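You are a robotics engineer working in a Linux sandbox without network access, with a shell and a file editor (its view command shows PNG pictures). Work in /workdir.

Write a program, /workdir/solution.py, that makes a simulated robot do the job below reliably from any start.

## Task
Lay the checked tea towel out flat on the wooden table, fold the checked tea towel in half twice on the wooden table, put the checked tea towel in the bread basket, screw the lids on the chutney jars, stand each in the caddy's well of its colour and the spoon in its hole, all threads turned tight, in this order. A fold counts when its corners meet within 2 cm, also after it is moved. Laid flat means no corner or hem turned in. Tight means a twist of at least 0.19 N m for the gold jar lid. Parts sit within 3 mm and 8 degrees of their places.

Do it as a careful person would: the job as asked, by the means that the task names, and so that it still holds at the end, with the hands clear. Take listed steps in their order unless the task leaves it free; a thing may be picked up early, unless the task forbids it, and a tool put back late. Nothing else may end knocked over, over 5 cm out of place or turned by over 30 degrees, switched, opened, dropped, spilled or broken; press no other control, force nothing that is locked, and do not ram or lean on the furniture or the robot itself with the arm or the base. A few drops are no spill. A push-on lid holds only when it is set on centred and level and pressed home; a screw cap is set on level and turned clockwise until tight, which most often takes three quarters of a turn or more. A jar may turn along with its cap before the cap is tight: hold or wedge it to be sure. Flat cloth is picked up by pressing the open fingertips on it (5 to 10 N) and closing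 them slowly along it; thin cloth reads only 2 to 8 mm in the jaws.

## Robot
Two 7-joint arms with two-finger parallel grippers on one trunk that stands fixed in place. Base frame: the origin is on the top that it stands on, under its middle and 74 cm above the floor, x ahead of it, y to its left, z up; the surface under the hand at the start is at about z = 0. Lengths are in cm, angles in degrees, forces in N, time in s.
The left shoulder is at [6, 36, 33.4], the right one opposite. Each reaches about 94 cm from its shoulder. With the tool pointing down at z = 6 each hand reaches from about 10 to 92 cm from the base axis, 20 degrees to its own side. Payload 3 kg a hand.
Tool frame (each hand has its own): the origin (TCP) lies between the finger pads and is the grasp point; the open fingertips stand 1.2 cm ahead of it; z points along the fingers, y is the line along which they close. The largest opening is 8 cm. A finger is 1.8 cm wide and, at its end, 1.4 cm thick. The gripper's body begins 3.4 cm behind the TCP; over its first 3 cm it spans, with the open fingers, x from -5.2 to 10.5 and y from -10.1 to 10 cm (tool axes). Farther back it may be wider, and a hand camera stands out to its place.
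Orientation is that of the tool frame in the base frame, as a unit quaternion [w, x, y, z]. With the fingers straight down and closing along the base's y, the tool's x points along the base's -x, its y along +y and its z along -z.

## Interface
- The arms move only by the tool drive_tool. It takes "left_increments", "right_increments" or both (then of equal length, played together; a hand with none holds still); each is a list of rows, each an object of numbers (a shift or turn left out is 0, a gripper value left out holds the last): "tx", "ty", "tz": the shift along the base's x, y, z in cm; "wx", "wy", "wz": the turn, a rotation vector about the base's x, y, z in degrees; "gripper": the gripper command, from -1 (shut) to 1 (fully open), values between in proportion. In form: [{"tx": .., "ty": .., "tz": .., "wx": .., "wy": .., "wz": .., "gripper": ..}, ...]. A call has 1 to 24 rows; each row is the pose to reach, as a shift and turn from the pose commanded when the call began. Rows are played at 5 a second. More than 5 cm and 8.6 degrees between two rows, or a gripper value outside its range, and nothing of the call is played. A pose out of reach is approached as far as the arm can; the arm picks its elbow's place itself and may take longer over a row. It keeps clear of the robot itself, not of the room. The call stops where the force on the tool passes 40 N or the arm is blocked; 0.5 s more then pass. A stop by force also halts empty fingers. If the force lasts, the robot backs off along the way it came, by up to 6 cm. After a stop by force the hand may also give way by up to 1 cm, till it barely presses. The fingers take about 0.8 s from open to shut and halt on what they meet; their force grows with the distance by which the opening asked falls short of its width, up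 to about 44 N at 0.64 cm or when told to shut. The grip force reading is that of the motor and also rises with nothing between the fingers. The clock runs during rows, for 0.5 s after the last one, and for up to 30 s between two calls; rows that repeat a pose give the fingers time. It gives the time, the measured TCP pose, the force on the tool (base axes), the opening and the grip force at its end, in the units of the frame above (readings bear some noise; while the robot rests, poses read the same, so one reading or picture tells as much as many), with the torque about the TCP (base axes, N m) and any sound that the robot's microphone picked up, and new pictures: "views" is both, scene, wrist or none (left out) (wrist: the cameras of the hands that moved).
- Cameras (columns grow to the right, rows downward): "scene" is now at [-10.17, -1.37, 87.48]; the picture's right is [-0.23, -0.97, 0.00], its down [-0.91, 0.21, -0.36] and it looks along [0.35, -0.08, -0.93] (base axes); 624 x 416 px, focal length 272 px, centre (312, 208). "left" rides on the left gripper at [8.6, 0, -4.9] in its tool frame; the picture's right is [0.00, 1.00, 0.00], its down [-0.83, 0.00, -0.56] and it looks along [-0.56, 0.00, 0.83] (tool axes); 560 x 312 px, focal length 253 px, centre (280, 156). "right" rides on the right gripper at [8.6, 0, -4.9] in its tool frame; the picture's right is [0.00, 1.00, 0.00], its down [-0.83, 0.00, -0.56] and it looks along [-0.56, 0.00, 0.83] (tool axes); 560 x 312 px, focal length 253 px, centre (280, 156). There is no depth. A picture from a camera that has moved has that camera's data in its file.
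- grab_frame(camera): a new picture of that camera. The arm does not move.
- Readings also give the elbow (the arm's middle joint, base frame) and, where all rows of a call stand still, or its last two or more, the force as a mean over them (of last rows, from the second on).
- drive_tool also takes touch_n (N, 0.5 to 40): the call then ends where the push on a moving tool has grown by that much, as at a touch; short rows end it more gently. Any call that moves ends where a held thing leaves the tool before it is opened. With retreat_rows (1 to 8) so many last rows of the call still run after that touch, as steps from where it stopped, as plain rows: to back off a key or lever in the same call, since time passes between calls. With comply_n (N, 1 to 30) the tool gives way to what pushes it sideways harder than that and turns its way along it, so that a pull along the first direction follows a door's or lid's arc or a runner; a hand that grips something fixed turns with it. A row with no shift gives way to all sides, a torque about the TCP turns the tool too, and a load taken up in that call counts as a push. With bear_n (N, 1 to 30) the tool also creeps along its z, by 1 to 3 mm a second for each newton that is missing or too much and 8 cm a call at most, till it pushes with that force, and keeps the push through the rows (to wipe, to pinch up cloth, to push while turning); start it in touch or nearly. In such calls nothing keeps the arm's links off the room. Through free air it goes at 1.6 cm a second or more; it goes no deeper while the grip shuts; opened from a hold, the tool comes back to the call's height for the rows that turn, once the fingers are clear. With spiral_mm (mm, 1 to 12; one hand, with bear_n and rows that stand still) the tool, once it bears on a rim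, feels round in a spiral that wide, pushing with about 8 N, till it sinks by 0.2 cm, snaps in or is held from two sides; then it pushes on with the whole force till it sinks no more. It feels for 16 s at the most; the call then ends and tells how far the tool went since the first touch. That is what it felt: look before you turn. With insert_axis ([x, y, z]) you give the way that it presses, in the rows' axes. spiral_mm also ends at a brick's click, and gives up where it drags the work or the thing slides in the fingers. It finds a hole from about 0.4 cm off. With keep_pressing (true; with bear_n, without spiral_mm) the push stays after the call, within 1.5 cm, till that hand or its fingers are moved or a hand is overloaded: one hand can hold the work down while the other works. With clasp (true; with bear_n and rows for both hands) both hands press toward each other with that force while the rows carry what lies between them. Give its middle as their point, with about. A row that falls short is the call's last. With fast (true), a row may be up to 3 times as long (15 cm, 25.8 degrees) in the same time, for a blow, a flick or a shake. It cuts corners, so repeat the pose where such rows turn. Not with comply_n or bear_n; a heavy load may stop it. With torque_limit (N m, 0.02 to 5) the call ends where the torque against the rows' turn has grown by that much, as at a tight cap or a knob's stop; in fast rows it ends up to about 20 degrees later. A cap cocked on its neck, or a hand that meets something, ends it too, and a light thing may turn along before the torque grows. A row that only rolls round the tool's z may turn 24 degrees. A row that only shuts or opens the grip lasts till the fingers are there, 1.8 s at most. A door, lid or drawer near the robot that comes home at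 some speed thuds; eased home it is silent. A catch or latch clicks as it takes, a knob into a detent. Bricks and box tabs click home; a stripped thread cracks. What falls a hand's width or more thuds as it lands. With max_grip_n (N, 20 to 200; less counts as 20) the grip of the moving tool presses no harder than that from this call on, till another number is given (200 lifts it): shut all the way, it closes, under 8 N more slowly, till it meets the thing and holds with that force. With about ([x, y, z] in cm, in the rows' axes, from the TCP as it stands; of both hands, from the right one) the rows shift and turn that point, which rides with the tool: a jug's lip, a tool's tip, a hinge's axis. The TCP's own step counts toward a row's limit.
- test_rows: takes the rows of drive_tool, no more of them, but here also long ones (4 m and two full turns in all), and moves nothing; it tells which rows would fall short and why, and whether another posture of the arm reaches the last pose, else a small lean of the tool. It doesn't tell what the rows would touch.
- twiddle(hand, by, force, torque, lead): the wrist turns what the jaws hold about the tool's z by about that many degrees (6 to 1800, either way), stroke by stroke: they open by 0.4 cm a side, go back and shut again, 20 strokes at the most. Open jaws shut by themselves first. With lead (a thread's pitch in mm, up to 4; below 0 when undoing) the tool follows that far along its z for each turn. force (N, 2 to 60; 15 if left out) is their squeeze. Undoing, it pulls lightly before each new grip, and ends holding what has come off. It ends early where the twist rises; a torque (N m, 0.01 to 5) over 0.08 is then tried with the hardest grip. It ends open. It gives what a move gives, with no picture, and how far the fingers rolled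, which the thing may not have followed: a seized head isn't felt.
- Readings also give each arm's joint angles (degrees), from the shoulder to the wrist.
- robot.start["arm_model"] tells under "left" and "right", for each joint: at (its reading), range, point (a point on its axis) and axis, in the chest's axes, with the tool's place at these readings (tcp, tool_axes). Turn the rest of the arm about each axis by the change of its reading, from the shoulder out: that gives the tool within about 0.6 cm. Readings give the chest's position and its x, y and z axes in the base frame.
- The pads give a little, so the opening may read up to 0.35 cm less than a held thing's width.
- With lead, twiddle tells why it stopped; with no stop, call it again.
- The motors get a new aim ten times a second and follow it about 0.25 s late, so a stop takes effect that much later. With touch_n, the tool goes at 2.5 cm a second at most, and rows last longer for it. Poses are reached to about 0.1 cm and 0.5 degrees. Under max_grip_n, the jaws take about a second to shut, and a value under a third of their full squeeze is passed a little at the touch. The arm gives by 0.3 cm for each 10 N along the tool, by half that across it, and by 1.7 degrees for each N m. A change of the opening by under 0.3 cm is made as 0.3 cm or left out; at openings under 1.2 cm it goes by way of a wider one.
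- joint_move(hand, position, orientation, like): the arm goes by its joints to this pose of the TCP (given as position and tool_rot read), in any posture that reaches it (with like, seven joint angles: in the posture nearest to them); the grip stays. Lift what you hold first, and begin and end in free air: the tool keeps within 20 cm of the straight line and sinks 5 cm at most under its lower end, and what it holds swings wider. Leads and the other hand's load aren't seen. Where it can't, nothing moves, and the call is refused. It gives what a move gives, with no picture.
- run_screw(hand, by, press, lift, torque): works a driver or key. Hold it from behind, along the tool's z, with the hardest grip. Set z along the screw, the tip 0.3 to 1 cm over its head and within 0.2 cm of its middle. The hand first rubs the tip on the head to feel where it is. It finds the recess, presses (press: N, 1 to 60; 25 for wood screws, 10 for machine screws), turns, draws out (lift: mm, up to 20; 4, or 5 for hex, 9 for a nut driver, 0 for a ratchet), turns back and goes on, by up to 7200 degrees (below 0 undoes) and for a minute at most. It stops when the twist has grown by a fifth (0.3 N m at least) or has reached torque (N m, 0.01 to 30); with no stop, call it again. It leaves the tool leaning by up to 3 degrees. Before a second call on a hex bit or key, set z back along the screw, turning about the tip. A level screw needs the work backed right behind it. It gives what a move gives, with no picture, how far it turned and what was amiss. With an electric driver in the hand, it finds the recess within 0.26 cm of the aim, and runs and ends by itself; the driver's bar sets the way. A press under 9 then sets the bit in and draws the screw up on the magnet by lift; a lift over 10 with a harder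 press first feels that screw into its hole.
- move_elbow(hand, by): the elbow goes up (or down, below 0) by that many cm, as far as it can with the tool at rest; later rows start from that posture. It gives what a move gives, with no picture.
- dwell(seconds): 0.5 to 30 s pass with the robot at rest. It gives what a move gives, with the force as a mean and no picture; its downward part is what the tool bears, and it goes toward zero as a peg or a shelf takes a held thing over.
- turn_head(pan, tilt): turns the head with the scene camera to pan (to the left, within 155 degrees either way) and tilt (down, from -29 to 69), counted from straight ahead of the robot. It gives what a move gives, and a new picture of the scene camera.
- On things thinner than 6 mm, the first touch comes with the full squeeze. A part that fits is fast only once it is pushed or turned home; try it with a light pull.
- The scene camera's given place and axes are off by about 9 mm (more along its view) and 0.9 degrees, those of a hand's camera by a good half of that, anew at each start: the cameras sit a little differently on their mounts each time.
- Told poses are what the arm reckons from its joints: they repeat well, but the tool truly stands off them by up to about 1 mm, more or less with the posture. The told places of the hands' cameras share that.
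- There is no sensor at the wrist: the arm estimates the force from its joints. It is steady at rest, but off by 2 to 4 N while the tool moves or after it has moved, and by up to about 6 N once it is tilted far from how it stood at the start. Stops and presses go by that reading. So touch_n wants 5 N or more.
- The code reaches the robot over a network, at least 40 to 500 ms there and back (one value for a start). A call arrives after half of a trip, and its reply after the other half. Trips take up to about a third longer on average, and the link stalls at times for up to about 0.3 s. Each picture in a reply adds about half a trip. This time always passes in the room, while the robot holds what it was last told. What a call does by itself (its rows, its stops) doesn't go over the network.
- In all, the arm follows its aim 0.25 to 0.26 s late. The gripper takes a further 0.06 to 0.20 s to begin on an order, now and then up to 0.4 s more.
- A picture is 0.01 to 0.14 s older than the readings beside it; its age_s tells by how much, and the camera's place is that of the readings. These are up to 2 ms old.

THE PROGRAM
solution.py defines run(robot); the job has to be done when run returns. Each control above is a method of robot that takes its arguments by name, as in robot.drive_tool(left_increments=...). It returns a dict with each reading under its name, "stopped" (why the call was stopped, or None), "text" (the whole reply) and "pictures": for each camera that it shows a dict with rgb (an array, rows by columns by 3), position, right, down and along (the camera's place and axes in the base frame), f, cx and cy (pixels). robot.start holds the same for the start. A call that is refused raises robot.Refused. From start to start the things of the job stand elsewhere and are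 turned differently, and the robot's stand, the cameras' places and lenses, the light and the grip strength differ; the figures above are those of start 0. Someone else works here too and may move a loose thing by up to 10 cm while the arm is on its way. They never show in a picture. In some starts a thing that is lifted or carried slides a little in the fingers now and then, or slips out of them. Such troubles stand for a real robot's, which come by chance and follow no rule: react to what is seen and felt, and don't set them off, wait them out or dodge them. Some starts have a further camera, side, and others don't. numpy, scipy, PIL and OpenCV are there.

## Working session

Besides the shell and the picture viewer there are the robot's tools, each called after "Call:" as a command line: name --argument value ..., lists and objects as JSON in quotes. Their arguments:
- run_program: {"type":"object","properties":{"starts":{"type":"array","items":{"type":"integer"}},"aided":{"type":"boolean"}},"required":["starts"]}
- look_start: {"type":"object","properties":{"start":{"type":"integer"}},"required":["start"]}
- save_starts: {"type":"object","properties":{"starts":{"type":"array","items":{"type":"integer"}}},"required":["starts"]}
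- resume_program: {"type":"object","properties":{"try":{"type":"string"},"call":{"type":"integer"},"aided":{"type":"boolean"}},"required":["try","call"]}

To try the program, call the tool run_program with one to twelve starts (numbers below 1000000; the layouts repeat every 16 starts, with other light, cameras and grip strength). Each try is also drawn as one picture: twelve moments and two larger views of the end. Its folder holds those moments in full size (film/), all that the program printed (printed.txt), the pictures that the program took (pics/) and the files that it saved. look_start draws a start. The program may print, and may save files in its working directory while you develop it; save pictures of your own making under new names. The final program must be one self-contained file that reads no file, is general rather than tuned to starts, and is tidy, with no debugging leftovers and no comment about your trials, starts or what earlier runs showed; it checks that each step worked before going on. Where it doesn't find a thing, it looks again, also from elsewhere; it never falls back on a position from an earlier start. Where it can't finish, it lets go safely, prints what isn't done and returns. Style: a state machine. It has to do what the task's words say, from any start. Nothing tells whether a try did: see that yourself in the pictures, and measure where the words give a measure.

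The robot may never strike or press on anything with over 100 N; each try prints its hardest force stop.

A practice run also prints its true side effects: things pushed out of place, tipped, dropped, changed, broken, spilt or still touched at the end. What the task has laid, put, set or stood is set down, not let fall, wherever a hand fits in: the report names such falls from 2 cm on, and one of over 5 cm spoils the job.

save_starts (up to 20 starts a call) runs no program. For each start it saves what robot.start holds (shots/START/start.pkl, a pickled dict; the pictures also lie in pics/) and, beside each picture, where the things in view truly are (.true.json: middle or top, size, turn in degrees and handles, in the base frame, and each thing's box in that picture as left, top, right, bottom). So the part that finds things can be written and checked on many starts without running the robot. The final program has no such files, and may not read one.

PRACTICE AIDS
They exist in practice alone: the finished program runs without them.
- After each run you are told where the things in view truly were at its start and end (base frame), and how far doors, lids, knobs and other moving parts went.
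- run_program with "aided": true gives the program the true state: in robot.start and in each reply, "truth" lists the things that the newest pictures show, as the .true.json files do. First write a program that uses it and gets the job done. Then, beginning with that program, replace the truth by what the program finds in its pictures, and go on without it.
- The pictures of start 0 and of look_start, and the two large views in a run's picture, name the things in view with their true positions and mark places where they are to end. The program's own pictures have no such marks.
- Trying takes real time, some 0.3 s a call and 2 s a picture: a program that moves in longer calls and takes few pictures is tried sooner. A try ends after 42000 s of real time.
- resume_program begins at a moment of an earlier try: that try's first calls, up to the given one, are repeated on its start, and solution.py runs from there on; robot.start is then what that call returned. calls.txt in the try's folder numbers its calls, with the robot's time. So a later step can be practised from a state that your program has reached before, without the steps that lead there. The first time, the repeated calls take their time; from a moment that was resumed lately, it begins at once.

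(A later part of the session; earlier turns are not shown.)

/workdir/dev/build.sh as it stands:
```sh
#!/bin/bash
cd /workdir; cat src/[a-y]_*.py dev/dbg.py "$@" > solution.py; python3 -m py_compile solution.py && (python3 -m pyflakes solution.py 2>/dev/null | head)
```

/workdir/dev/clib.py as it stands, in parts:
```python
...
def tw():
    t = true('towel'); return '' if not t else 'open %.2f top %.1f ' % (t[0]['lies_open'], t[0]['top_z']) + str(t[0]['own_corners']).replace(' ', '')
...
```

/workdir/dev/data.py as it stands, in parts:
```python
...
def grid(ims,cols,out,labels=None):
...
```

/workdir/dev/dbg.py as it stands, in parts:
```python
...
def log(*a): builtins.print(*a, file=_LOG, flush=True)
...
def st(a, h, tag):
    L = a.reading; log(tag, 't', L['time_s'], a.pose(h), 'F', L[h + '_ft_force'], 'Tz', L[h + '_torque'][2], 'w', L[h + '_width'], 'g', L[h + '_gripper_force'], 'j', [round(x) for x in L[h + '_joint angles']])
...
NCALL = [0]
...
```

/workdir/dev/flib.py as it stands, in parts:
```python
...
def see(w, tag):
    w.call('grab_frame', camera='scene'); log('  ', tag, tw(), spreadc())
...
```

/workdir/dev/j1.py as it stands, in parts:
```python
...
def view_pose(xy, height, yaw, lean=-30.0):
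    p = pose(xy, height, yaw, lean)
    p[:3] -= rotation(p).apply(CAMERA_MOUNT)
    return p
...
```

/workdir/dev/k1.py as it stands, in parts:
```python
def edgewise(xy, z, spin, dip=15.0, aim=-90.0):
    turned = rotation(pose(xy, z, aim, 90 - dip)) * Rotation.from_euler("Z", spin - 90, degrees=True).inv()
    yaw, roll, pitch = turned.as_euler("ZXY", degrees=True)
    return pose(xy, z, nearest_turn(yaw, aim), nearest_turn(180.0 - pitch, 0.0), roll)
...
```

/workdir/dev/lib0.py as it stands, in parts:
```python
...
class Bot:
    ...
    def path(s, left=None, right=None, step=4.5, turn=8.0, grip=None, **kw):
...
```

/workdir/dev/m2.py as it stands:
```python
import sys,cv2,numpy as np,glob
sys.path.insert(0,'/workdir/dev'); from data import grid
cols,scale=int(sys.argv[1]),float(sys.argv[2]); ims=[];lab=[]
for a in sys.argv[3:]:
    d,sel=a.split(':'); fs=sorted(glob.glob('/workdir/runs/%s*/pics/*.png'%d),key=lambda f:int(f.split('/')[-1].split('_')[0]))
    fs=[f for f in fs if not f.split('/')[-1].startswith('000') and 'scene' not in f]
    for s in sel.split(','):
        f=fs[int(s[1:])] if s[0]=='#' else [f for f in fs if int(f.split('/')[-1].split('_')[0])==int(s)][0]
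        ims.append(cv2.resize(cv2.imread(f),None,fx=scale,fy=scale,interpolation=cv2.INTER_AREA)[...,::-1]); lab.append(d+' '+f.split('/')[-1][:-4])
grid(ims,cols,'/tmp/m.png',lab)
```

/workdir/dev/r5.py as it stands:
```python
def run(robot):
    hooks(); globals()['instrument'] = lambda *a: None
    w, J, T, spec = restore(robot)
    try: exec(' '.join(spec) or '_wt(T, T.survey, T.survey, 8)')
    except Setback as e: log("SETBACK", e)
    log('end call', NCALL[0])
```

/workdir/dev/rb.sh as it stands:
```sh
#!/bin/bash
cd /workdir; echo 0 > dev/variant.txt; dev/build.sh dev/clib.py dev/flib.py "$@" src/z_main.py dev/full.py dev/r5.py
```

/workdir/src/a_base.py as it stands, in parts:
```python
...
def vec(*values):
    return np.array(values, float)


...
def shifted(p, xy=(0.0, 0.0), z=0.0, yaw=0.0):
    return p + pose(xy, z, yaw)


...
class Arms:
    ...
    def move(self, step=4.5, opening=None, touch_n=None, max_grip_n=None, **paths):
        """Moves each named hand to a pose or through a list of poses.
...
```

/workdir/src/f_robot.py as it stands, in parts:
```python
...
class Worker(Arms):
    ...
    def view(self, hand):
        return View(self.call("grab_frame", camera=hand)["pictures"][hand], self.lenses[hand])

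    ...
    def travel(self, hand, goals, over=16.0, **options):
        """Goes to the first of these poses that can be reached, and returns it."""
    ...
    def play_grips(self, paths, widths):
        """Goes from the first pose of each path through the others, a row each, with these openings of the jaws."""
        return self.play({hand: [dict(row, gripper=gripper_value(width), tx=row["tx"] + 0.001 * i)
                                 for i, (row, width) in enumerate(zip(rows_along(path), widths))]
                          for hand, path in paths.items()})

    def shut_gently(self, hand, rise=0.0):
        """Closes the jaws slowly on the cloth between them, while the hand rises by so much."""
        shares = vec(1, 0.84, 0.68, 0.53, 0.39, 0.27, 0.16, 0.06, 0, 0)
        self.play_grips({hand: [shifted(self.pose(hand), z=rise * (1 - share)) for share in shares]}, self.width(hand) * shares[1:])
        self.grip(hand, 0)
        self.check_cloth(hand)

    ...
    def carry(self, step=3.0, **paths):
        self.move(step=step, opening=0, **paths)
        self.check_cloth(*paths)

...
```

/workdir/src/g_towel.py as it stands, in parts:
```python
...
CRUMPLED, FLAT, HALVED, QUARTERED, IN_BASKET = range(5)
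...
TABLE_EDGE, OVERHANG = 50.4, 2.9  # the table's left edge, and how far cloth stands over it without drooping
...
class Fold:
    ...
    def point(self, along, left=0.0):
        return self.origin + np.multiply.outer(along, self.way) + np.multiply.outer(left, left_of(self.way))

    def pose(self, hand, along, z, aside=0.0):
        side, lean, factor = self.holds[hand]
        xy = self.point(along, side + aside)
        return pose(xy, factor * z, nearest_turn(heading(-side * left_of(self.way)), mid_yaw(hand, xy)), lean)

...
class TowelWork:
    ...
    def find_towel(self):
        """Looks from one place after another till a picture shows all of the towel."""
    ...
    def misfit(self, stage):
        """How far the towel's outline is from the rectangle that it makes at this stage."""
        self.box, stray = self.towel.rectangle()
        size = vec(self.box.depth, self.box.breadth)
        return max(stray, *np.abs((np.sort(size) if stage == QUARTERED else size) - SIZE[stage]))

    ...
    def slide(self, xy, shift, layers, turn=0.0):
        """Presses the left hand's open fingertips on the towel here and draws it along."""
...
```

```bash
cd /workdir; grep -vE "^(MOUNTS|WOOD|POSTS)" runs/160*/log.txt | cut -c1-200; cat runs/160*/printed.txt | tail
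```

```text
variant 0
['159_start37', '2', '1', '193', 'turn_strip(T);edge_fold(T)']
   look l True [55.61 29.79] 16.1x40.3 y0.5 s0.47 e0.93 (48.1,9.4|0.89) (63.7,50.0|0.88) (47.8,50.3|0.87) (64.2,10.0|0.86) 
         open 0.52 top 1.3 [[63.8,10.3,1.2],[63.8,10.0,0.1],[63.8,49.2,0.1],[63.4,49.6,1.2]] 
   look l False [54.34 38.74] 35.7x16.2 y-3.3 s0.61 e0.93 (72.6,45.8|0.88) (71.6,29.7|0.88) 
         open 0.51 top 1.3 [[72.7,45.3,1.2],[73.0,45.2,0.1],[34.4,48.2,0.1],[34.0,47.8,1.3]] 
misfit 23.717329751026785
placed call 210
   placed open 0.50 top 1.3 [[64.1,53.0,0.8],[64.4,52.7,-0.6],[25.3,52.3,-0.6],[24.9,52.1,1.2]] SPREAD 39.55
before t 334.6 [ 64.25  56.94   0.48  -0.97   0.89 -75.04] F [3.0, 3.4, 0.6] Tz -0.25 w 6.51 g 0.1 j [-22, 79, -27, 58, 76, 115, -58]
   grip left 0.24
   shut c2 [25.3 52.3 -0.6] 3:(-0.4,-0.2,1.8) 0:(38.8,0.8,1.5) 1:(39.1,0.4,1.4) SPREAD 39.51 mid [44.8, 45.3, 0.2] w 0.24 2.73 call 220
   taken open 0.51 top 1.3 [[64.1,53.1,0.9],[64.4,52.7,0.8],[25.3,52.3,-0.6],[24.9,52.1,1.2]] SPREAD 39.51
taken call 222
arc t 346.2 [ 62.33  52.02   5.25 -72.58  69.89 -58.63] F [4.3, 3.3, -0.1] Tz -0.57 w 0.24 g 42.4 j [-17, 66, -25, 77, 74, 114, -92]
    open 0.50 top 5.5 [[62.2,53.1,5.4],[62.6,52.6,5.5],[25.3,52.3,-0.6],[24.9,52.1,1.2]]
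arc t 348.5 [ 56.97  51.93  11.84 -90.07  90.26 -29.91] F [5.7, 3.4, -0.1] Tz -0.57 w 0.24 g 42.3 j [-20, 56, -23, 90, 71, 123, -126]
    open 0.43 top 12.1 [[56.8,53.0,11.6],[57.1,52.5,12.1],[25.3,52.3,-0.6],[24.9,52.1,1.2]]
arc t 350.6 [ 45.91  51.98  15.43 -89.9   89.78  10.21] F [4.5, 5.2, 0.5] Tz -0.59 w 0.24 g 41.9 j [-20, 42, -27, 111, 58, 122, -176]
    open 0.34 top 15.8 [[46.0,53.1,15.1],[45.9,52.6,15.8],[25.3,52.3,-0.6],[24.9,52.1,1.2]]
arc t 352.6 [ 35.12  52.07  10.91 -90.25  89.83  44.85] F [4.7, 3.3, 1.6] Tz -0.54 w 0.24 g 41.9 j [-66, 38, 13, 125, 34, 100, -209]
    open 0.29 top 11.2 [[35.3,53.2,10.6],[34.8,52.7,11.2],[25.3,52.3,-0.6],[24.9,52.1,1.2]]
arc t 355.1 [  29.61   51.92    5.42 -113.23   64.86   66.28] F [5.3, 2.9, 1.7] Tz -0.66 w 0.24 g 42.2 j [-114, 58, 48, 133, -1, 78, -209]
    open 0.28 top 5.7 [[29.9,53.0,5.4],[29.1,52.5,5.7],[25.3,52.3,-0.6],[24.9,52.1,1.2]]
arc t 358.4 [  27.84   52.05    2.34 -160.22   19.29   73.95] F [5.4, 4.0, 1.6] Tz -0.6 w 0.24 g 42.5 j [-131, 76, 54, 134, -26, 79, -209]
    open 0.28 top 4.0 [[28.3,53.1,2.6],[27.3,52.6,2.6],[25.2,52.3,-0.6],[24.8,52.2,0.9]]
end call 235
```

```bash
cd /workdir && ls runs/160*/pics | grep png | tr '\n' ' '; python3 dev/m2.py 3 1.0 160:#-11,#-10,#-9,#-8,#-7,#-6,#-5,#-4,#-3,#-2,#-1
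```

```text
226_scene.png 229_left.png 239_left.png 248_right.png 249_scene.png 251_left.png 255_left.png 256_left.png 257_scene.png 259_right.png 261_right.png 263_right.png 265_right.png 267_right.png 269_right.png 270_left.png 
```

View /tmp/m.png

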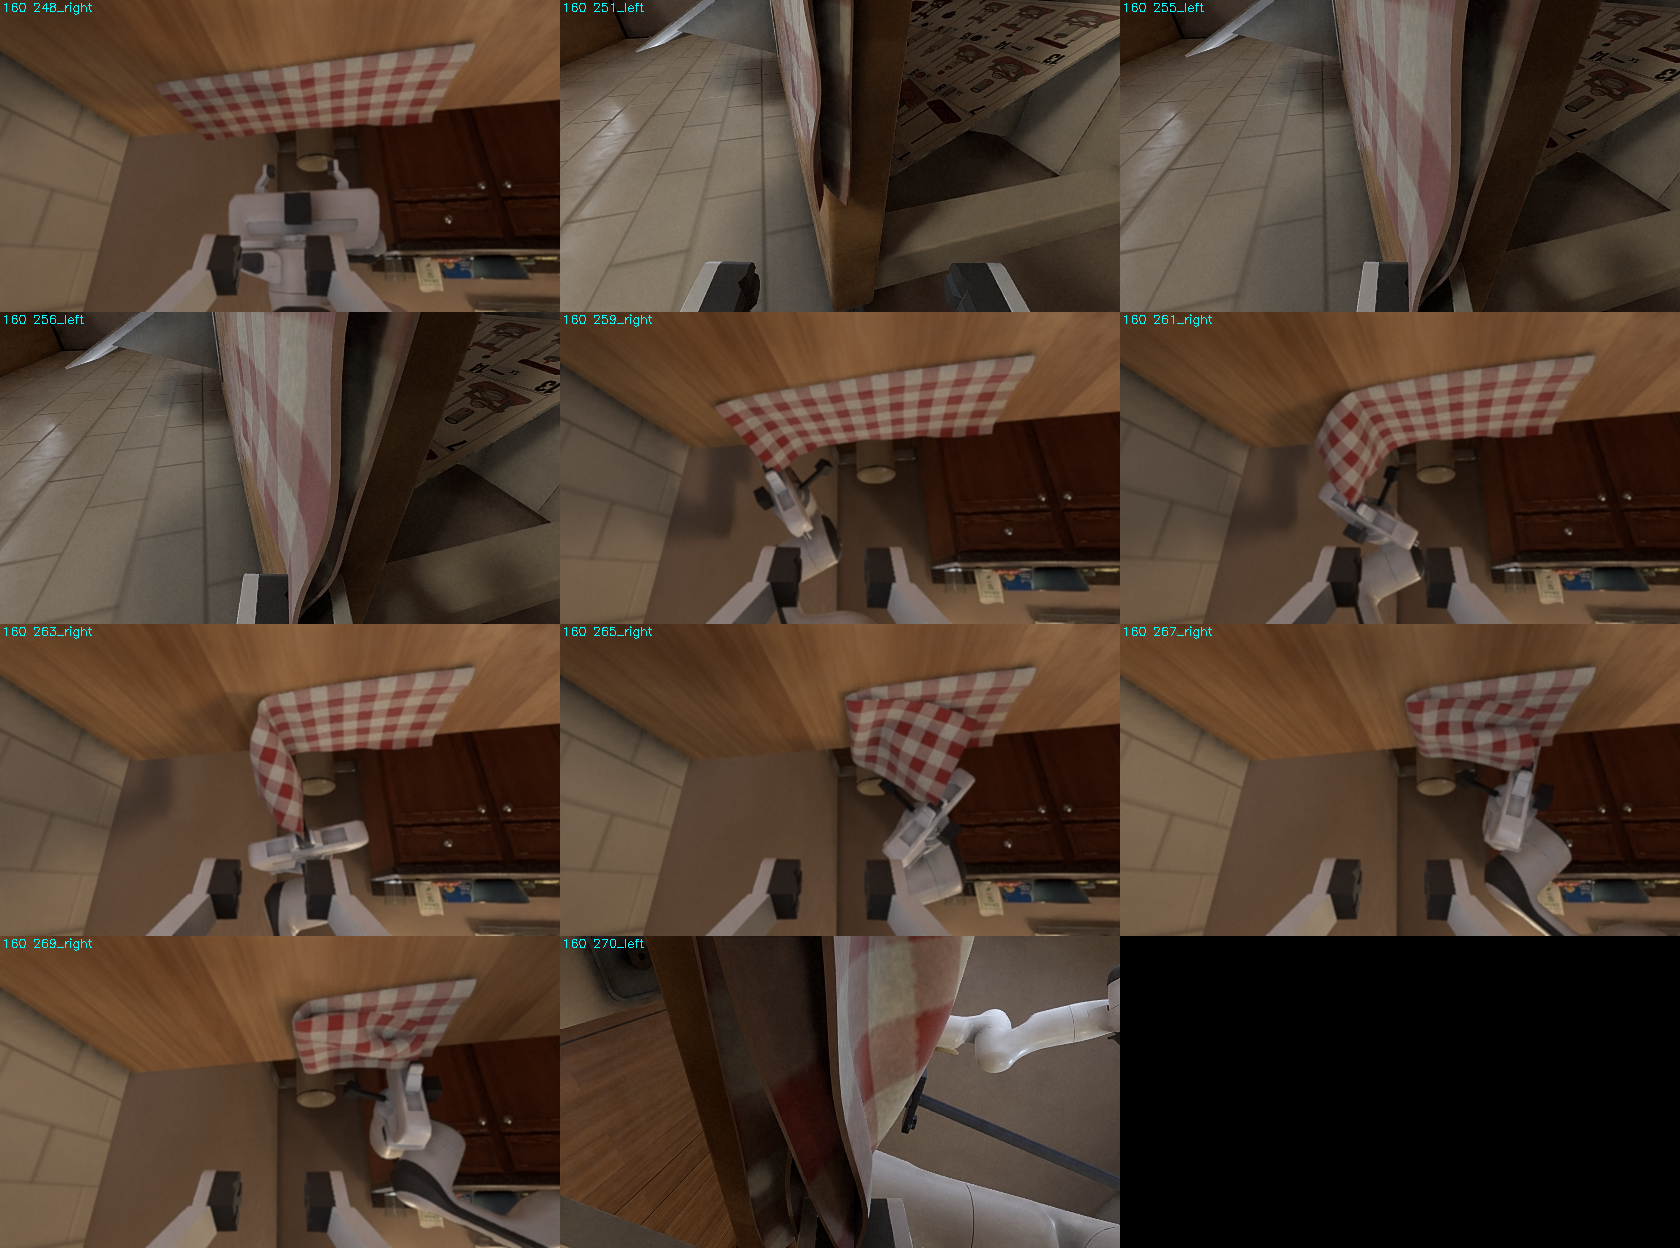

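```bash
cd /workdir && cat >> dev/k1.py <<'E'
def arc(T, path, step=2.0, each=True, x0=64.2, x1=25.1, y=52.0):
    w = T.worker; xm, R = (x0 + x1) / 2, (x0 - x1) / 2
    poses = [edgewise((xm + p[0] * R, y + (p[4] if len(p) > 4 else 0)), p[1] * R, p[2], p[3]) for p in path]
    for p in poses if each else [poses]:
        w.carry(left=p, step=step); w.view('right')
    log('   ', tw()); st(w, 'left', 'end')
V0 = [(0.9,.3,150,10),(0.6,.65,125,0),(0.1,.88,105,-10),(-.4,.75,100,-10),(-.75,.45,90,-10),(-.93,.22,60,0),(-1,.12,10,15)]
V1 = [(0.85,.3,130,10),(0.5,.45,90,0),(0,.45,60,-10),(-.5,.4,45,-10),(-.9,.25,30,0),(-1,.12,10,15)]
V2 = [(0.9,.3,150,10),(0.6,.68,125,0),(0,.88,95,-15),(-.6,.66,65,-25),(-.9,.33,45,-20),(-1,.12,25,5)]
E
cat > dev/resume.txt <<'E'
159_start37 2 1 222 arc(T,V0)
159_start37 2 1 222 arc(T,V1)
159_start37 2 1 222 arc(T,V2,4.9,False)
E
dev/rb.sh dev/k1.py
```

```text
(no output)
```

Call:
resume_program --try "160_start37" --call 222 --aided true

```text
start 37: the program ran to its end; ended at 361 s after 14 calls; force stops 0; side effects: naan towel is still touched; picture: runs/161_start37/film.png
truly, at the start (base frame, cm): checked tea towel middle [22.6, -24.2, 1.8], its own corners [[19.6, -16.6, 0.1], [14.1, -22.2, 2.0], [29.0, -35.4, 0.3], [36.9, -20.6, 0.1]], 31% lying open; wooden table top [36.9, -26.2, 0.0], turned -90.0 degrees; wooden caddy middle [19.7, 2.0, 1.2], turned -118.0 degrees; cilantro chutney jar middle [31.1, 17.5, 3.0], turned -90.0 degrees; tomato chutney jar middle [23.3, 17.5, 3.0], turned -90.0 degrees; chutney spoon middle [19.4, 14.3, 6.3], turned -90.0 degrees; gold jar lid middle [15.5, 17.5, 1.1], turned -90.0 degrees; gold jar lid middle [7.7, 17.5, 1.1], turned -90.0 degrees; leaflet middle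 [63.0, -19.5, 13.3], turned -85.0 degrees; bread basket middle [17.9, -57.8, 2.0], turned -83.0 degrees
truly, at the end (base frame, cm): checked tea towel middle [34.4, 45.4, 0.4], its own corners [[25.5, 53.1, 2.6], [24.6, 52.5, 2.6], [25.3, 52.3, -0.6], [24.9, 52.3, 0.5]], 27% lying open; wooden table top [36.9, -26.2, 0.0], turned -90.0 degrees; wooden caddy middle [19.7, 2.0, 1.2], turned -118.0 degrees; cilantro chutney jar middle [31.1, 17.5, 3.0], turned -90.0 degrees; tomato chutney jar middle [23.3, 17.5, 3.0], turned -90.0 degrees; chutney spoon middle [19.4, 14.3, 6.3], turned -90.0 degrees; gold jar lid middle [15.5, 17.5, 1.1], turned -90.0 degrees; gold jar lid middle [7.7, 17.5, 1.1], turned -90.0 degrees; narrow dish middle [19.4, 17.5, 1.3], turned -90.0 degrees
```

Call:
resume_program --try "160_start37" --call 222 --aided true

```text
start 37: the program ran to its end; ended at 359 s after 12 calls; force stops 0; side effects: naan towel is still touched; picture: runs/162_start37/film.png
truly, at the start (base frame, cm): checked tea towel middle [22.6, -24.2, 1.8], its own corners [[19.6, -16.6, 0.1], [14.1, -22.2, 2.0], [29.0, -35.4, 0.3], [36.9, -20.6, 0.1]], 31% lying open; wooden table top [36.9, -26.2, 0.0], turned -90.0 degrees; wooden caddy middle [19.7, 2.0, 1.2], turned -118.0 degrees; cilantro chutney jar middle [31.1, 17.5, 3.0], turned -90.0 degrees; tomato chutney jar middle [23.3, 17.5, 3.0], turned -90.0 degrees; chutney spoon middle [19.4, 14.3, 6.3], turned -90.0 degrees; gold jar lid middle [15.5, 17.5, 1.1], turned -90.0 degrees; gold jar lid middle [7.7, 17.5, 1.1], turned -90.0 degrees; leaflet middle [63.0, -19.5, 13.3], turned -85.0 degrees; bread basket middle [17.9, -57.8, 2.0], turned -83.0 degrees
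truly, at the end (base frame, cm): checked tea towel middle [34.8, 45.9, 0.8], its own corners [[25.4, 53.1, 2.5], [24.6, 52.5, 2.6], [25.2, 52.4, -0.7], [24.8, 52.4, 0.4]], 26% lying open; wooden table top [36.9, -26.2, 0.0], turned -90.0 degrees; wooden caddy middle [19.7, 2.0, 1.2], turned -118.0 degrees; cilantro chutney jar middle [31.1, 17.5, 3.0], turned -90.0 degrees; tomato chutney jar middle [23.3, 17.5, 3.0], turned -90.0 degrees; chutney spoon middle [19.4, 14.3, 6.3], turned -90.0 degrees; gold jar lid middle [15.5, 17.5, 1.1], turned -90.0 degrees; gold jar lid middle [7.7, 17.5, 1.1], turned -90.0 degrees; narrow dish middle [19.4, 17.5, 1.3], turned -90.0 degrees
```

Call:
resume_program --try "160_start37" --call 222 --aided true

```text
start 37: the program ran to its end; ended at 355 s after 4 calls; force stops 0; side effects: naan towel is still touched; picture: runs/163_start37/film.png
truly, at the start (base frame, cm): checked tea towel middle [22.6, -24.2, 1.8], its own corners [[19.6, -16.6, 0.1], [14.1, -22.2, 2.0], [29.0, -35.4, 0.3], [36.9, -20.6, 0.1]], 31% lying open; wooden table top [36.9, -26.2, 0.0], turned -90.0 degrees; wooden caddy middle [19.7, 2.0, 1.2], turned -118.0 degrees; cilantro chutney jar middle [31.1, 17.5, 3.0], turned -90.0 degrees; tomato chutney jar middle [23.3, 17.5, 3.0], turned -90.0 degrees; chutney spoon middle [19.4, 14.3, 6.3], turned -90.0 degrees; gold jar lid middle [15.5, 17.5, 1.1], turned -90.0 degrees; gold jar lid middle [7.7, 17.5, 1.1], turned -90.0 degrees; leaflet middle [63.0, -19.5, 13.3], turned -85.0 degrees; bread basket middle [17.9, -57.8, 2.0], turned -83.0 degrees
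truly, at the end (base frame, cm): checked tea towel middle [34.6, 45.8, 0.6], its own corners [[25.4, 53.1, 2.1], [24.6, 52.5, 2.4], [25.3, 52.4, -0.7], [24.9, 52.4, 0.2]], 26% lying open; wooden table top [36.9, -26.2, 0.0], turned -90.0 degrees; wooden caddy middle [19.7, 2.0, 1.2], turned -118.0 degrees; cilantro chutney jar middle [31.1, 17.5, 3.0], turned -90.0 degrees; tomato chutney jar middle [23.3, 17.5, 3.0], turned -90.0 degrees; chutney spoon middle [19.4, 14.3, 6.3], turned -90.0 degrees; gold jar lid middle [15.5, 17.5, 1.1], turned -90.0 degrees; gold jar lid middle [7.7, 17.5, 1.1], turned -90.0 degrees; narrow dish middle [19.4, 17.5, 1.3], turned -90.0 degrees
```

```bash
cd /workdir; for r in 161 162 163; do grep -vE "^(MOUNTS|WOOD|POSTS)" runs/$r*/log.txt | cut -c1-200; done; ls -l --time-style=full-iso runs/16[123]*/log.txt; python3 dev/m2.py 3 1.0 161:#-5,#-4,#-3,#-2,#-1 162:#-5,#-4,#-3,#-2,#-1 163:#-1
```

```text
variant 0
['159_start37', '2', '1', '222', 'arc(T,V0)']
    open 0.27 top 2.6 [[25.5,53.1,2.6],[24.6,52.5,2.6],[25.3,52.3,-0.6],[24.9,52.3,0.5]]
end t 360.7 [  25.11   52.03    2.38 -145.4    33.21   72.06] F [4.4, 2.8, 2.1] Tz -0.52 w 0.24 g 42.0 j [-132, 71, 52, 136, -24, 79, -208]
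end call 236
variant 1
['159_start37', '2', '1', '222', 'arc(T,V1)']
    open 0.26 top 3.4 [[25.4,53.1,2.6],[24.6,52.5,2.6],[25.2,52.4,-0.7],[24.8,52.4,0.5]]
end t 359.2 [  25.05   52.      2.39 -144.44   34.09   71.76] F [3.2, 2.6, 0.9] Tz -0.36 w 0.24 g 42.1 j [-132, 70, 52, 136, -24, 78, -208]
end call 234
variant 2
['159_start37', '2', '1', '222', 'arc(T,V2,4.9,False)']
    open 0.26 top 3.8 [[25.4,53.1,2.1],[24.6,52.5,2.4],[25.3,52.4,-0.7],[24.9,52.4,0.2]]
end t 355.1 [  25.04   51.98    2.14 -100.33   78.51   64.53] F [5.2, 3.2, 2.3] Tz -0.64 w 0.24 g 42.0 j [-116, 62, 41, 131, -6, 82, -209]
end call 226
-rw-r--r-- 1 agent agent 869 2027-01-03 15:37:07.483378686 +0000 runs/161_start37/log.txt
-rw-r--r-- 1 agent agent 869 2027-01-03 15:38:45.499382820 +0000 runs/162_start37/log.txt
-rw-r--r-- 1 agent agent 878 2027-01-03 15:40:03.623386115 +0000 runs/163_start37/log.txt
```

View /tmp/m.png

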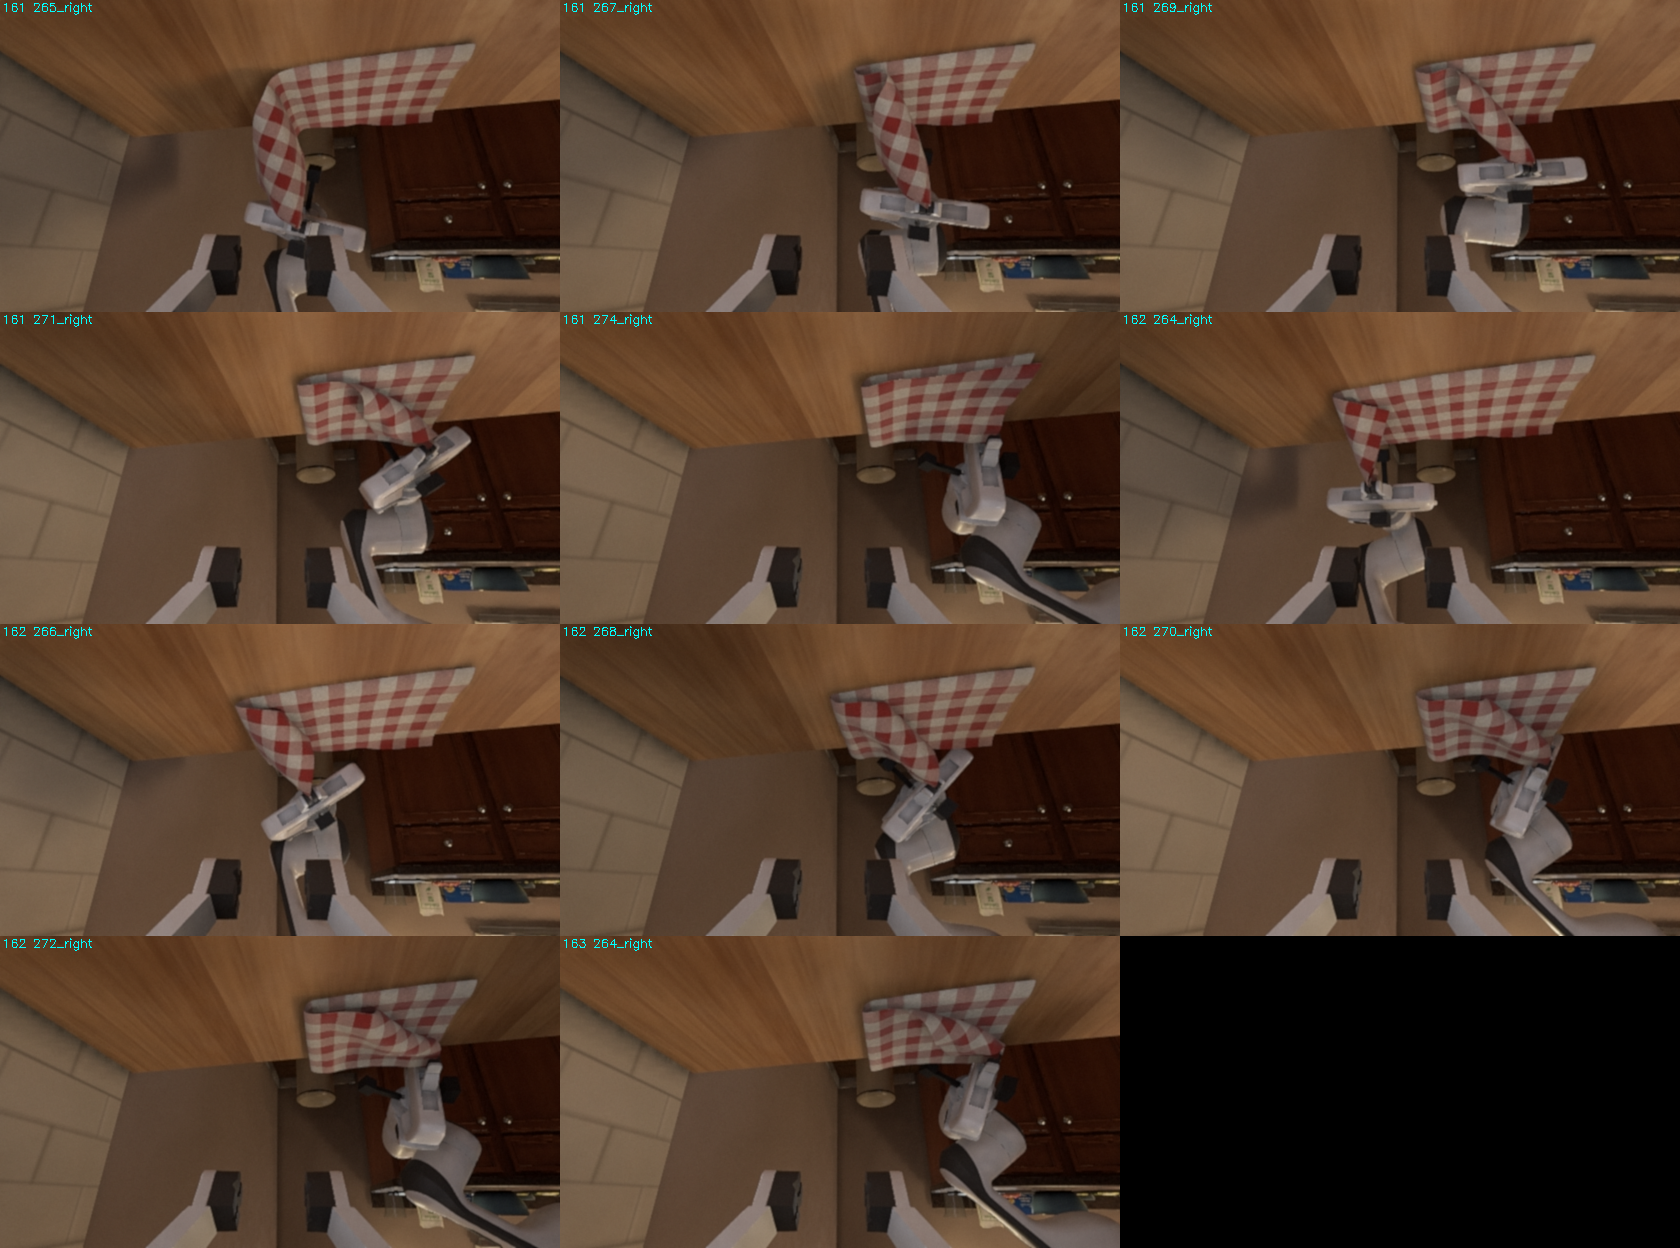

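```bash
cd /workdir && cat >> dev/k1.py <<'E'
V3 = [(0.9,.3,150,10),(0.6,.65,120,5),(0,.85,75,10),(-.6,.72,40,20,-2.5),(-.95,.55,15,30,-3.5),(-1,.3,8,22,-1.0),(-1,.12,8,15,0)]
V4 = [(0.9,.3,150,10),(0.6,.65,120,0),(0,.85,80,0),(-.6,.65,45,0),(-.95,.42,25,5),(-1.03,.25,15,10),(-1,.12,8,15)]
V5 = [(0.9,.3,150,10),(0.6,.65,120,5),(0,.88,80,5),(-.5,.72,70,5),(-.85,.42,60,5),(-.97,.22,45,5),(-1,.12,10,15)]
E
cat > dev/resume.txt <<'E'
159_start37 2 1 222 arc(T,V3)
159_start37 2 1 222 arc(T,V4)
159_start37 2 1 222 arc(T,V5)
E
dev/rb.sh dev/k1.py
```

```text
(no output)
```

Call:
resume_program --try "160_start37" --call 222 --aided true

```text
start 37: the program ran to its end; ended at 360 s after 14 calls; force stops 0; side effects: naan towel is still touched; picture: runs/164_start37/film.png
truly, at the start (base frame, cm): checked tea towel middle [22.6, -24.2, 1.8], its own corners [[19.6, -16.6, 0.1], [14.1, -22.2, 2.0], [29.0, -35.4, 0.3], [36.9, -20.6, 0.1]], 31% lying open; wooden table top [36.9, -26.2, 0.0], turned -90.0 degrees; wooden caddy middle [19.7, 2.0, 1.2], turned -118.0 degrees; cilantro chutney jar middle [31.1, 17.5, 3.0], turned -90.0 degrees; tomato chutney jar middle [23.3, 17.5, 3.0], turned -90.0 degrees; chutney spoon middle [19.4, 14.3, 6.3], turned -90.0 degrees; gold jar lid middle [15.5, 17.5, 1.1], turned -90.0 degrees; gold jar lid middle [7.7, 17.5, 1.1], turned -90.0 degrees; leaflet middle [63.0, -19.5, 13.3], turned -85.0 degrees; bread basket middle [17.9, -57.8, 2.0], turned -83.0 degrees
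truly, at the end (base frame, cm): checked tea towel middle [34.0, 45.6, 0.8], its own corners [[25.5, 53.0, 2.5], [24.6, 52.5, 2.6], [25.1, 52.4, -0.3], [24.7, 52.2, 0.4]], 24% lying open; wooden table top [36.9, -26.2, 0.0], turned -90.0 degrees; wooden caddy middle [19.7, 2.0, 1.2], turned -118.0 degrees; cilantro chutney jar middle [31.1, 17.5, 3.0], turned -90.0 degrees; tomato chutney jar middle [23.3, 17.5, 3.0], turned -90.0 degrees; chutney spoon middle [19.4, 14.3, 6.3], turned -90.0 degrees; gold jar lid middle [15.5, 17.5, 1.1], turned -90.0 degrees; gold jar lid middle [7.7, 17.5, 1.1], turned -90.0 degrees; narrow dish middle [19.4, 17.5, 1.3], turned -90.0 degrees
```

Call:
resume_program --try "160_start37" --call 222 --aided true

```text
start 37: the program ran to its end; ended at 360 s after 14 calls; force stops 0; side effects: naan towel is still touched; picture: runs/165_start37/film.png
truly, at the start (base frame, cm): checked tea towel middle [22.6, -24.2, 1.8], its own corners [[19.6, -16.6, 0.1], [14.1, -22.2, 2.0], [29.0, -35.4, 0.3], [36.9, -20.6, 0.1]], 31% lying open; wooden table top [36.9, -26.2, 0.0], turned -90.0 degrees; wooden caddy middle [19.7, 2.0, 1.2], turned -118.0 degrees; cilantro chutney jar middle [31.1, 17.5, 3.0], turned -90.0 degrees; tomato chutney jar middle [23.3, 17.5, 3.0], turned -90.0 degrees; chutney spoon middle [19.4, 14.3, 6.3], turned -90.0 degrees; gold jar lid middle [15.5, 17.5, 1.1], turned -90.0 degrees; gold jar lid middle [7.7, 17.5, 1.1], turned -90.0 degrees; leaflet middle [63.0, -19.5, 13.3], turned -85.0 degrees; bread basket middle [17.9, -57.8, 2.0], turned -83.0 degrees
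truly, at the end (base frame, cm): checked tea towel middle [34.4, 46.1, 0.8], its own corners [[25.4, 53.0, 2.5], [24.5, 52.5, 2.6], [25.3, 52.4, -0.6], [24.9, 52.3, 0.5]], 25% lying open; wooden table top [36.9, -26.2, 0.0], turned -90.0 degrees; wooden caddy middle [19.7, 2.0, 1.2], turned -118.0 degrees; cilantro chutney jar middle [31.1, 17.5, 3.0], turned -90.0 degrees; tomato chutney jar middle [23.3, 17.5, 3.0], turned -90.0 degrees; chutney spoon middle [19.4, 14.3, 6.3], turned -90.0 degrees; gold jar lid middle [15.5, 17.5, 1.1], turned -90.0 degrees; gold jar lid middle [7.7, 17.5, 1.1], turned -90.0 degrees; narrow dish middle [19.4, 17.5, 1.3], turned -90.0 degrees
```

Call:
resume_program --try "160_start37" --call 222 --aided true

```text
start 37: the program ran to its end; ended at 360 s after 14 calls; force stops 0; side effects: naan towel is still touched; picture: runs/166_start37/film.png
truly, at the start (base frame, cm): checked tea towel middle [22.6, -24.2, 1.8], its own corners [[19.6, -16.6, 0.1], [14.1, -22.2, 2.0], [29.0, -35.4, 0.3], [36.9, -20.6, 0.1]], 31% lying open; wooden table top [36.9, -26.2, 0.0], turned -90.0 degrees; wooden caddy middle [19.7, 2.0, 1.2], turned -118.0 degrees; cilantro chutney jar middle [31.1, 17.5, 3.0], turned -90.0 degrees; tomato chutney jar middle [23.3, 17.5, 3.0], turned -90.0 degrees; chutney spoon middle [19.4, 14.3, 6.3], turned -90.0 degrees; gold jar lid middle [15.5, 17.5, 1.1], turned -90.0 degrees; gold jar lid middle [7.7, 17.5, 1.1], turned -90.0 degrees; leaflet middle [63.0, -19.5, 13.3], turned -85.0 degrees; bread basket middle [17.9, -57.8, 2.0], turned -83.0 degrees
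truly, at the end (base frame, cm): checked tea towel middle [33.9, 46.6, 0.6], its own corners [[25.5, 53.1, 2.6], [24.6, 52.5, 2.7], [25.3, 52.3, -0.5], [24.9, 52.1, -0.3]], 26% lying open; wooden table top [36.9, -26.2, 0.0], turned -90.0 degrees; wooden caddy middle [19.7, 2.0, 1.2], turned -118.0 degrees; cilantro chutney jar middle [31.1, 17.5, 3.0], turned -90.0 degrees; tomato chutney jar middle [23.3, 17.5, 3.0], turned -90.0 degrees; chutney spoon middle [19.4, 14.3, 6.3], turned -90.0 degrees; gold jar lid middle [15.5, 17.5, 1.1], turned -90.0 degrees; gold jar lid middle [7.7, 17.5, 1.1], turned -90.0 degrees; narrow dish middle [19.4, 17.5, 1.3], turned -90.0 degrees
```

```bash
cd /workdir; for r in 164 165 166; do grep -E "open" runs/$r*/log.txt | cut -c1-200; done; cat > dev/m3.py <<'E'
import sys,cv2,numpy as np,glob
sys.path.insert(0,'/workdir/dev'); from data import grid
cols,scale=int(sys.argv[1]),float(sys.argv[2]); l,t,r,b=map(int,sys.argv[3].split(',')); ims=[];lab=[]
for a in sys.argv[4:]:
    d,sel=a.split(':'); fs=sorted(glob.glob('/workdir/runs/%s*/pics/*.png'%d),key=lambda f:int(f.split('/')[-1].split('_')[0]))
    fs=[f for f in fs if not f.split('/')[-1].startswith('000') and 'scene' not in f]
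    for s in sel.split(','):
        for f in (fs[int(s[1:]):] if s[0]=='>' else [fs[int(s[1:])]] if s[0]=='#' else [f for f in fs if int(f.split('/')[-1].split('_')[0])==int(s)]):
            im=cv2.resize(cv2.imread(f)[t:b,l:r],None,fx=scale,fy=scale,interpolation=cv2.INTER_CUBIC)
            ims.append((255*(im/255.)**.75).astype(np.uint8)[...,::-1]); lab.append(d+' '+f.split('/')[-1][:-4])
grid(ims,cols,'/tmp/m.png',lab)
E
python3 dev/m3.py 5 1.2 230,20,500,200 '164:>-5' '165:>-5' '166:>-5'
```

```text
    open 0.24 top 3.6 [[25.5,53.0,2.5],[24.6,52.5,2.6],[25.1,52.4,-0.3],[24.7,52.3,0.3]]
    open 0.25 top 3.4 [[25.4,53.0,2.5],[24.5,52.5,2.6],[25.3,52.4,-0.6],[24.9,52.3,0.5]]
    open 0.26 top 3.2 [[25.5,53.1,2.6],[24.6,52.5,2.7],[25.3,52.3,-0.5],[24.9,52.1,-0.3]]
```

View /tmp/m.png

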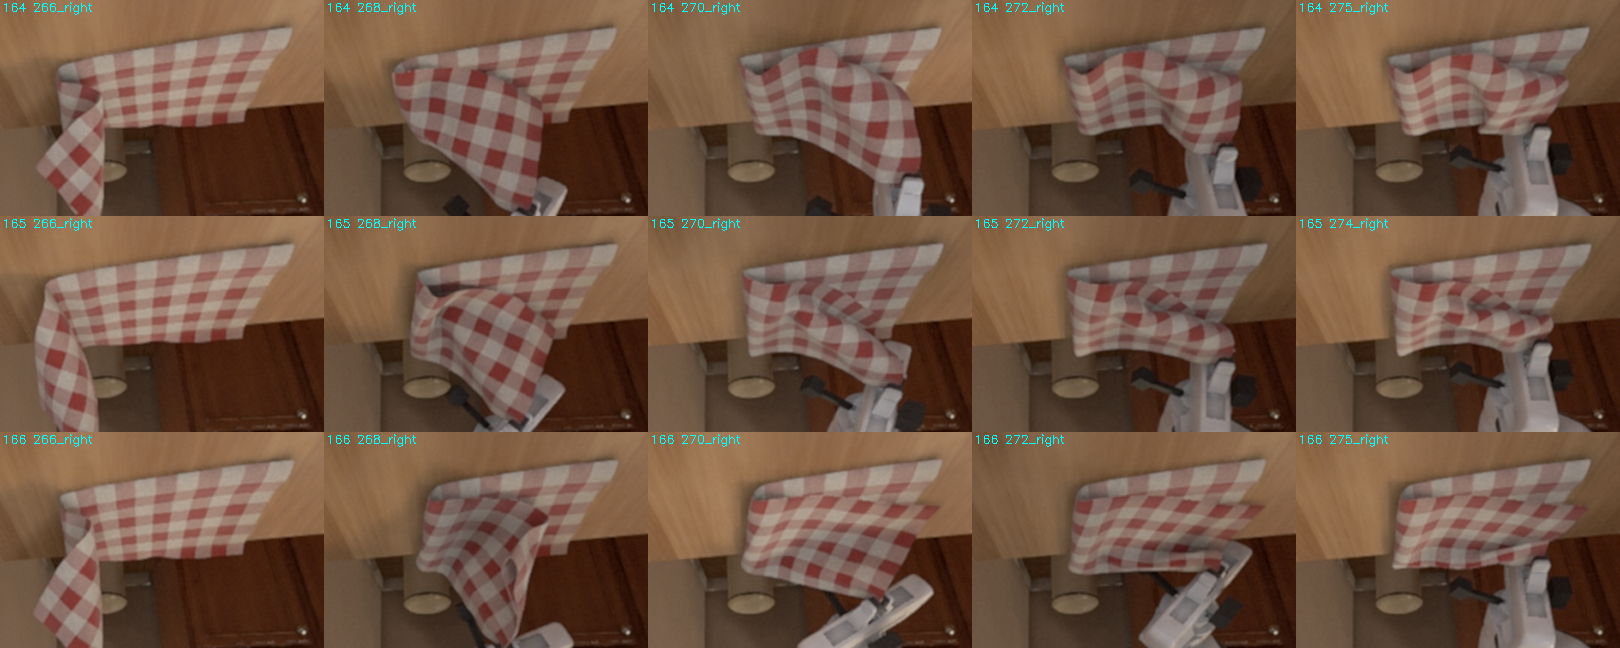

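```bash
cd /workdir && cat >> dev/k1.py <<'E'
def place_lr(T):
    w = T.worker; T.find_towel(); T.misfit(HALVED); box = T.box
    press = box.point(0, box.breadth / 2 - 6)
    T.slide(press, vec(58 - box.depth / 2, TABLE_EDGE + OVERHANG + 0.3 - 6) - press, 2, -box.yaw)
    w.travel('right', [view_pose(vec(30, 8), 26, 45, 25)], over=24); w.view('right'); see(w, 'placed'); log('placed call', NCALL[0])
L0 = [(0.9,.3,-45),(0.6,.65,-25),(0.1,.88,-10),(-.4,.75,0),(-.75,.45,10),(-.87,.26,28)]
def lr_fold(T, d, path=L0):
    w = T.worker; x, y = 58 - d, 52.0; ym = 33.4; R = y - ym
    g = pose((x, y), 0.7, 0, 0, -65)
    w.move(left=[pose((x, y - 2), 20), shifted(g, (0, 7), 10), shifted(g, (0, 5), 0.5)], opening=6.5)
    w.move(left=shifted(g, z=-0.3), step=1.0, touch_n=8)
    w.shut_gently('left', 0.3); w.view('left')
    for u, v, roll in path:
        w.carry(left=pose((x, ym + u * R), v * R, 0, 0, roll), step=2.0); w.view('right')
    log('   ', tw())
    p = w.pose('left')
    w.play_grips({'left': [p] + [shifted(p, (0, -0.45 * o), 0.0) for o in (1.5, 3, 4.5, 6, 6)]}, (1.5, 3, 4.5, 6, 6)); w.view('right')
    w.move(left=pose((x, p[1] - 3), 14, 0, 0, 0)); w.view('right'); see(w, 'free')
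E
cat > dev/resume.txt <<'E'
159_start37 2 1 193 place_lr(T);lr_fold(T,5)
159_start37 2 1 193 place_lr(T);lr_fold(T,7)
E
dev/rb.sh dev/k1.py
```

```text
(no output)
```

Call:
resume_program --try "159_start37" --call 193 --aided true

```text
start 37: the program ran to its end; ended at 333 s after 27 calls; force stops 0; side effects: naan towel is still touched; picture: runs/167_start37/film.png
truly, at the start (base frame, cm): checked tea towel middle [22.6, -24.2, 1.8], its own corners [[19.6, -16.6, 0.1], [14.1, -22.2, 2.0], [29.0, -35.4, 0.3], [36.9, -20.6, 0.1]], 31% lying open; wooden table top [36.9, -26.2, 0.0], turned -90.0 degrees; wooden caddy middle [19.7, 2.0, 1.2], turned -118.0 degrees; cilantro chutney jar middle [31.1, 17.5, 3.0], turned -90.0 degrees; tomato chutney jar middle [23.3, 17.5, 3.0], turned -90.0 degrees; chutney spoon middle [19.4, 14.3, 6.3], turned -90.0 degrees; gold jar lid middle [15.5, 17.5, 1.1], turned -90.0 degrees; gold jar lid middle [7.7, 17.5, 1.1], turned -90.0 degrees; leaflet middle [63.0, -19.5, 13.3], turned -85.0 degrees; bread basket middle [17.9, -57.8, 2.0], turned -83.0 degrees
truly, at the end (base frame, cm): checked tea towel middle [52.2, 25.7, 2.9], its own corners [[61.2, 15.2, 1.1], [61.2, 14.9, 0.1], [57.4, 27.0, 12.0], [57.4, 23.4, 14.9]], 26% lying open; wooden caddy middle [19.7, 2.0, 1.2], turned -118.0 degrees; cilantro chutney jar middle [31.1, 17.5, 3.0], turned -90.0 degrees; tomato chutney jar middle [23.3, 17.5, 3.0], turned -90.0 degrees; chutney spoon middle [19.4, 14.3, 6.3], turned -90.0 degrees; gold jar lid middle [15.5, 17.5, 1.1], turned -90.0 degrees; gold jar lid middle [7.7, 17.5, 1.1], turned -90.0 degrees; narrow dish middle [19.4, 17.5, 1.3], turned -90.0 degrees; leaflet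 middle [68.1, 21.0, -20.2], turned -90.0 degrees
```

Call:
resume_program --try "159_start37" --call 193 --aided true

```text
start 37: the program ran to its end; ended at 332 s after 25 calls; force stops 0; side effects: naan towel is still touched; picture: runs/168_start37/film.png
truly, at the start (base frame, cm): checked tea towel middle [22.6, -24.2, 1.8], its own corners [[19.6, -16.6, 0.1], [14.1, -22.2, 2.0], [29.0, -35.4, 0.3], [36.9, -20.6, 0.1]], 31% lying open; wooden table top [36.9, -26.2, 0.0], turned -90.0 degrees; wooden caddy middle [19.7, 2.0, 1.2], turned -118.0 degrees; cilantro chutney jar middle [31.1, 17.5, 3.0], turned -90.0 degrees; tomato chutney jar middle [23.3, 17.5, 3.0], turned -90.0 degrees; chutney spoon middle [19.4, 14.3, 6.3], turned -90.0 degrees; gold jar lid middle [15.5, 17.5, 1.1], turned -90.0 degrees; gold jar lid middle [7.7, 17.5, 1.1], turned -90.0 degrees; leaflet middle [63.0, -19.5, 13.3], turned -85.0 degrees; bread basket middle [17.9, -57.8, 2.0], turned -83.0 degrees
truly, at the end (base frame, cm): checked tea towel middle [51.8, 27.1, 3.6], its own corners [[61.1, 15.2, 1.1], [61.1, 14.9, 0.1], [57.4, 30.2, 13.2], [57.7, 27.1, 15.8]], 28% lying open; wooden caddy middle [19.7, 2.0, 1.2], turned -118.0 degrees; cilantro chutney jar middle [31.1, 17.5, 3.0], turned -90.0 degrees; tomato chutney jar middle [23.3, 17.5, 3.0], turned -90.0 degrees; chutney spoon middle [19.4, 14.3, 6.3], turned -90.0 degrees; gold jar lid middle [15.5, 17.5, 1.1], turned -90.0 degrees; gold jar lid middle [7.7, 17.5, 1.1], turned -90.0 degrees; narrow dish middle [19.4, 17.5, 1.3], turned -90.0 degrees; leaflet middle [68.1, 21.0, -20.2], turned -90.0 degrees
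```

```bash
cd /workdir; for r in 167 168; do grep -vE "^(MOUNTS|WOOD|POSTS|var|\[)" runs/$r*/log.txt | cut -c1-200; done; python3 dev/m3.py 4 1.0 80,0,480,240 '167:>-8' '168:>-8'
```

```text
   look l True [55.6  29.81] 16.1x40.2 y0.5 s0.46 e0.92 (64.2,9.9|0.90) (48.1,9.4|0.88) (63.5,50.0|0.87) (47.8,50.1|0.87) 
         open 0.52 top 1.3 [[63.8,10.3,1.2],[63.8,10.0,0.1],[63.8,49.2,0.1],[63.4,49.6,1.2]] 
   placed open 0.51 top 1.2 [[61.2,15.2,1.1],[61.2,14.9,0.1],[58.0,52.4,-1.4],[57.5,53.9,1.0]] SPREAD 39.19
placed call 205
   grip left 1.19
   shut c2 [57.6 51.6 -1.4] 3:(0.0,2.3,2.8) 0:(3.6,-36.4,2.5) 1:(3.6,-36.7,1.5) SPREAD 39.19 mid [51.8, 33.8, 0.2] w 1.19 2.73 call 210
SETBACK the left hand fell short of [53.0, 19.4, 8.4, 0.0, 0.0, 10.0]
end call 220
   look l True [55.6  29.79] 16.1x40.3 y0.5 s0.38 e0.93 (47.8,50.1|0.88) (64.2,10.0|0.88) (48.0,9.5|0.88) (63.5,50.0|0.85) 
         open 0.52 top 1.3 [[63.8,10.3,1.2],[63.8,10.0,0.1],[63.8,49.2,0.1],[63.4,49.6,1.2]] 
   placed open 0.51 top 1.2 [[61.1,15.2,1.1],[61.1,14.9,0.1],[58.0,52.4,-1.4],[57.5,53.9,1.0]] SPREAD 39.18
placed call 205
   grip left 1.24
   shut c2 [57.7 52.8 -1.3] 3:(-0.2,1.2,2.6) 0:(3.4,-37.6,2.4) 1:(3.4,-37.9,1.4) SPREAD 39.28 mid [51.8, 33.8, 0.2] w 1.24 2.73 call 210
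SETBACK the left hand fell short of [51.0, 26.0, 14.0, 0.0, 0.0, 0.0]
end call 218
```

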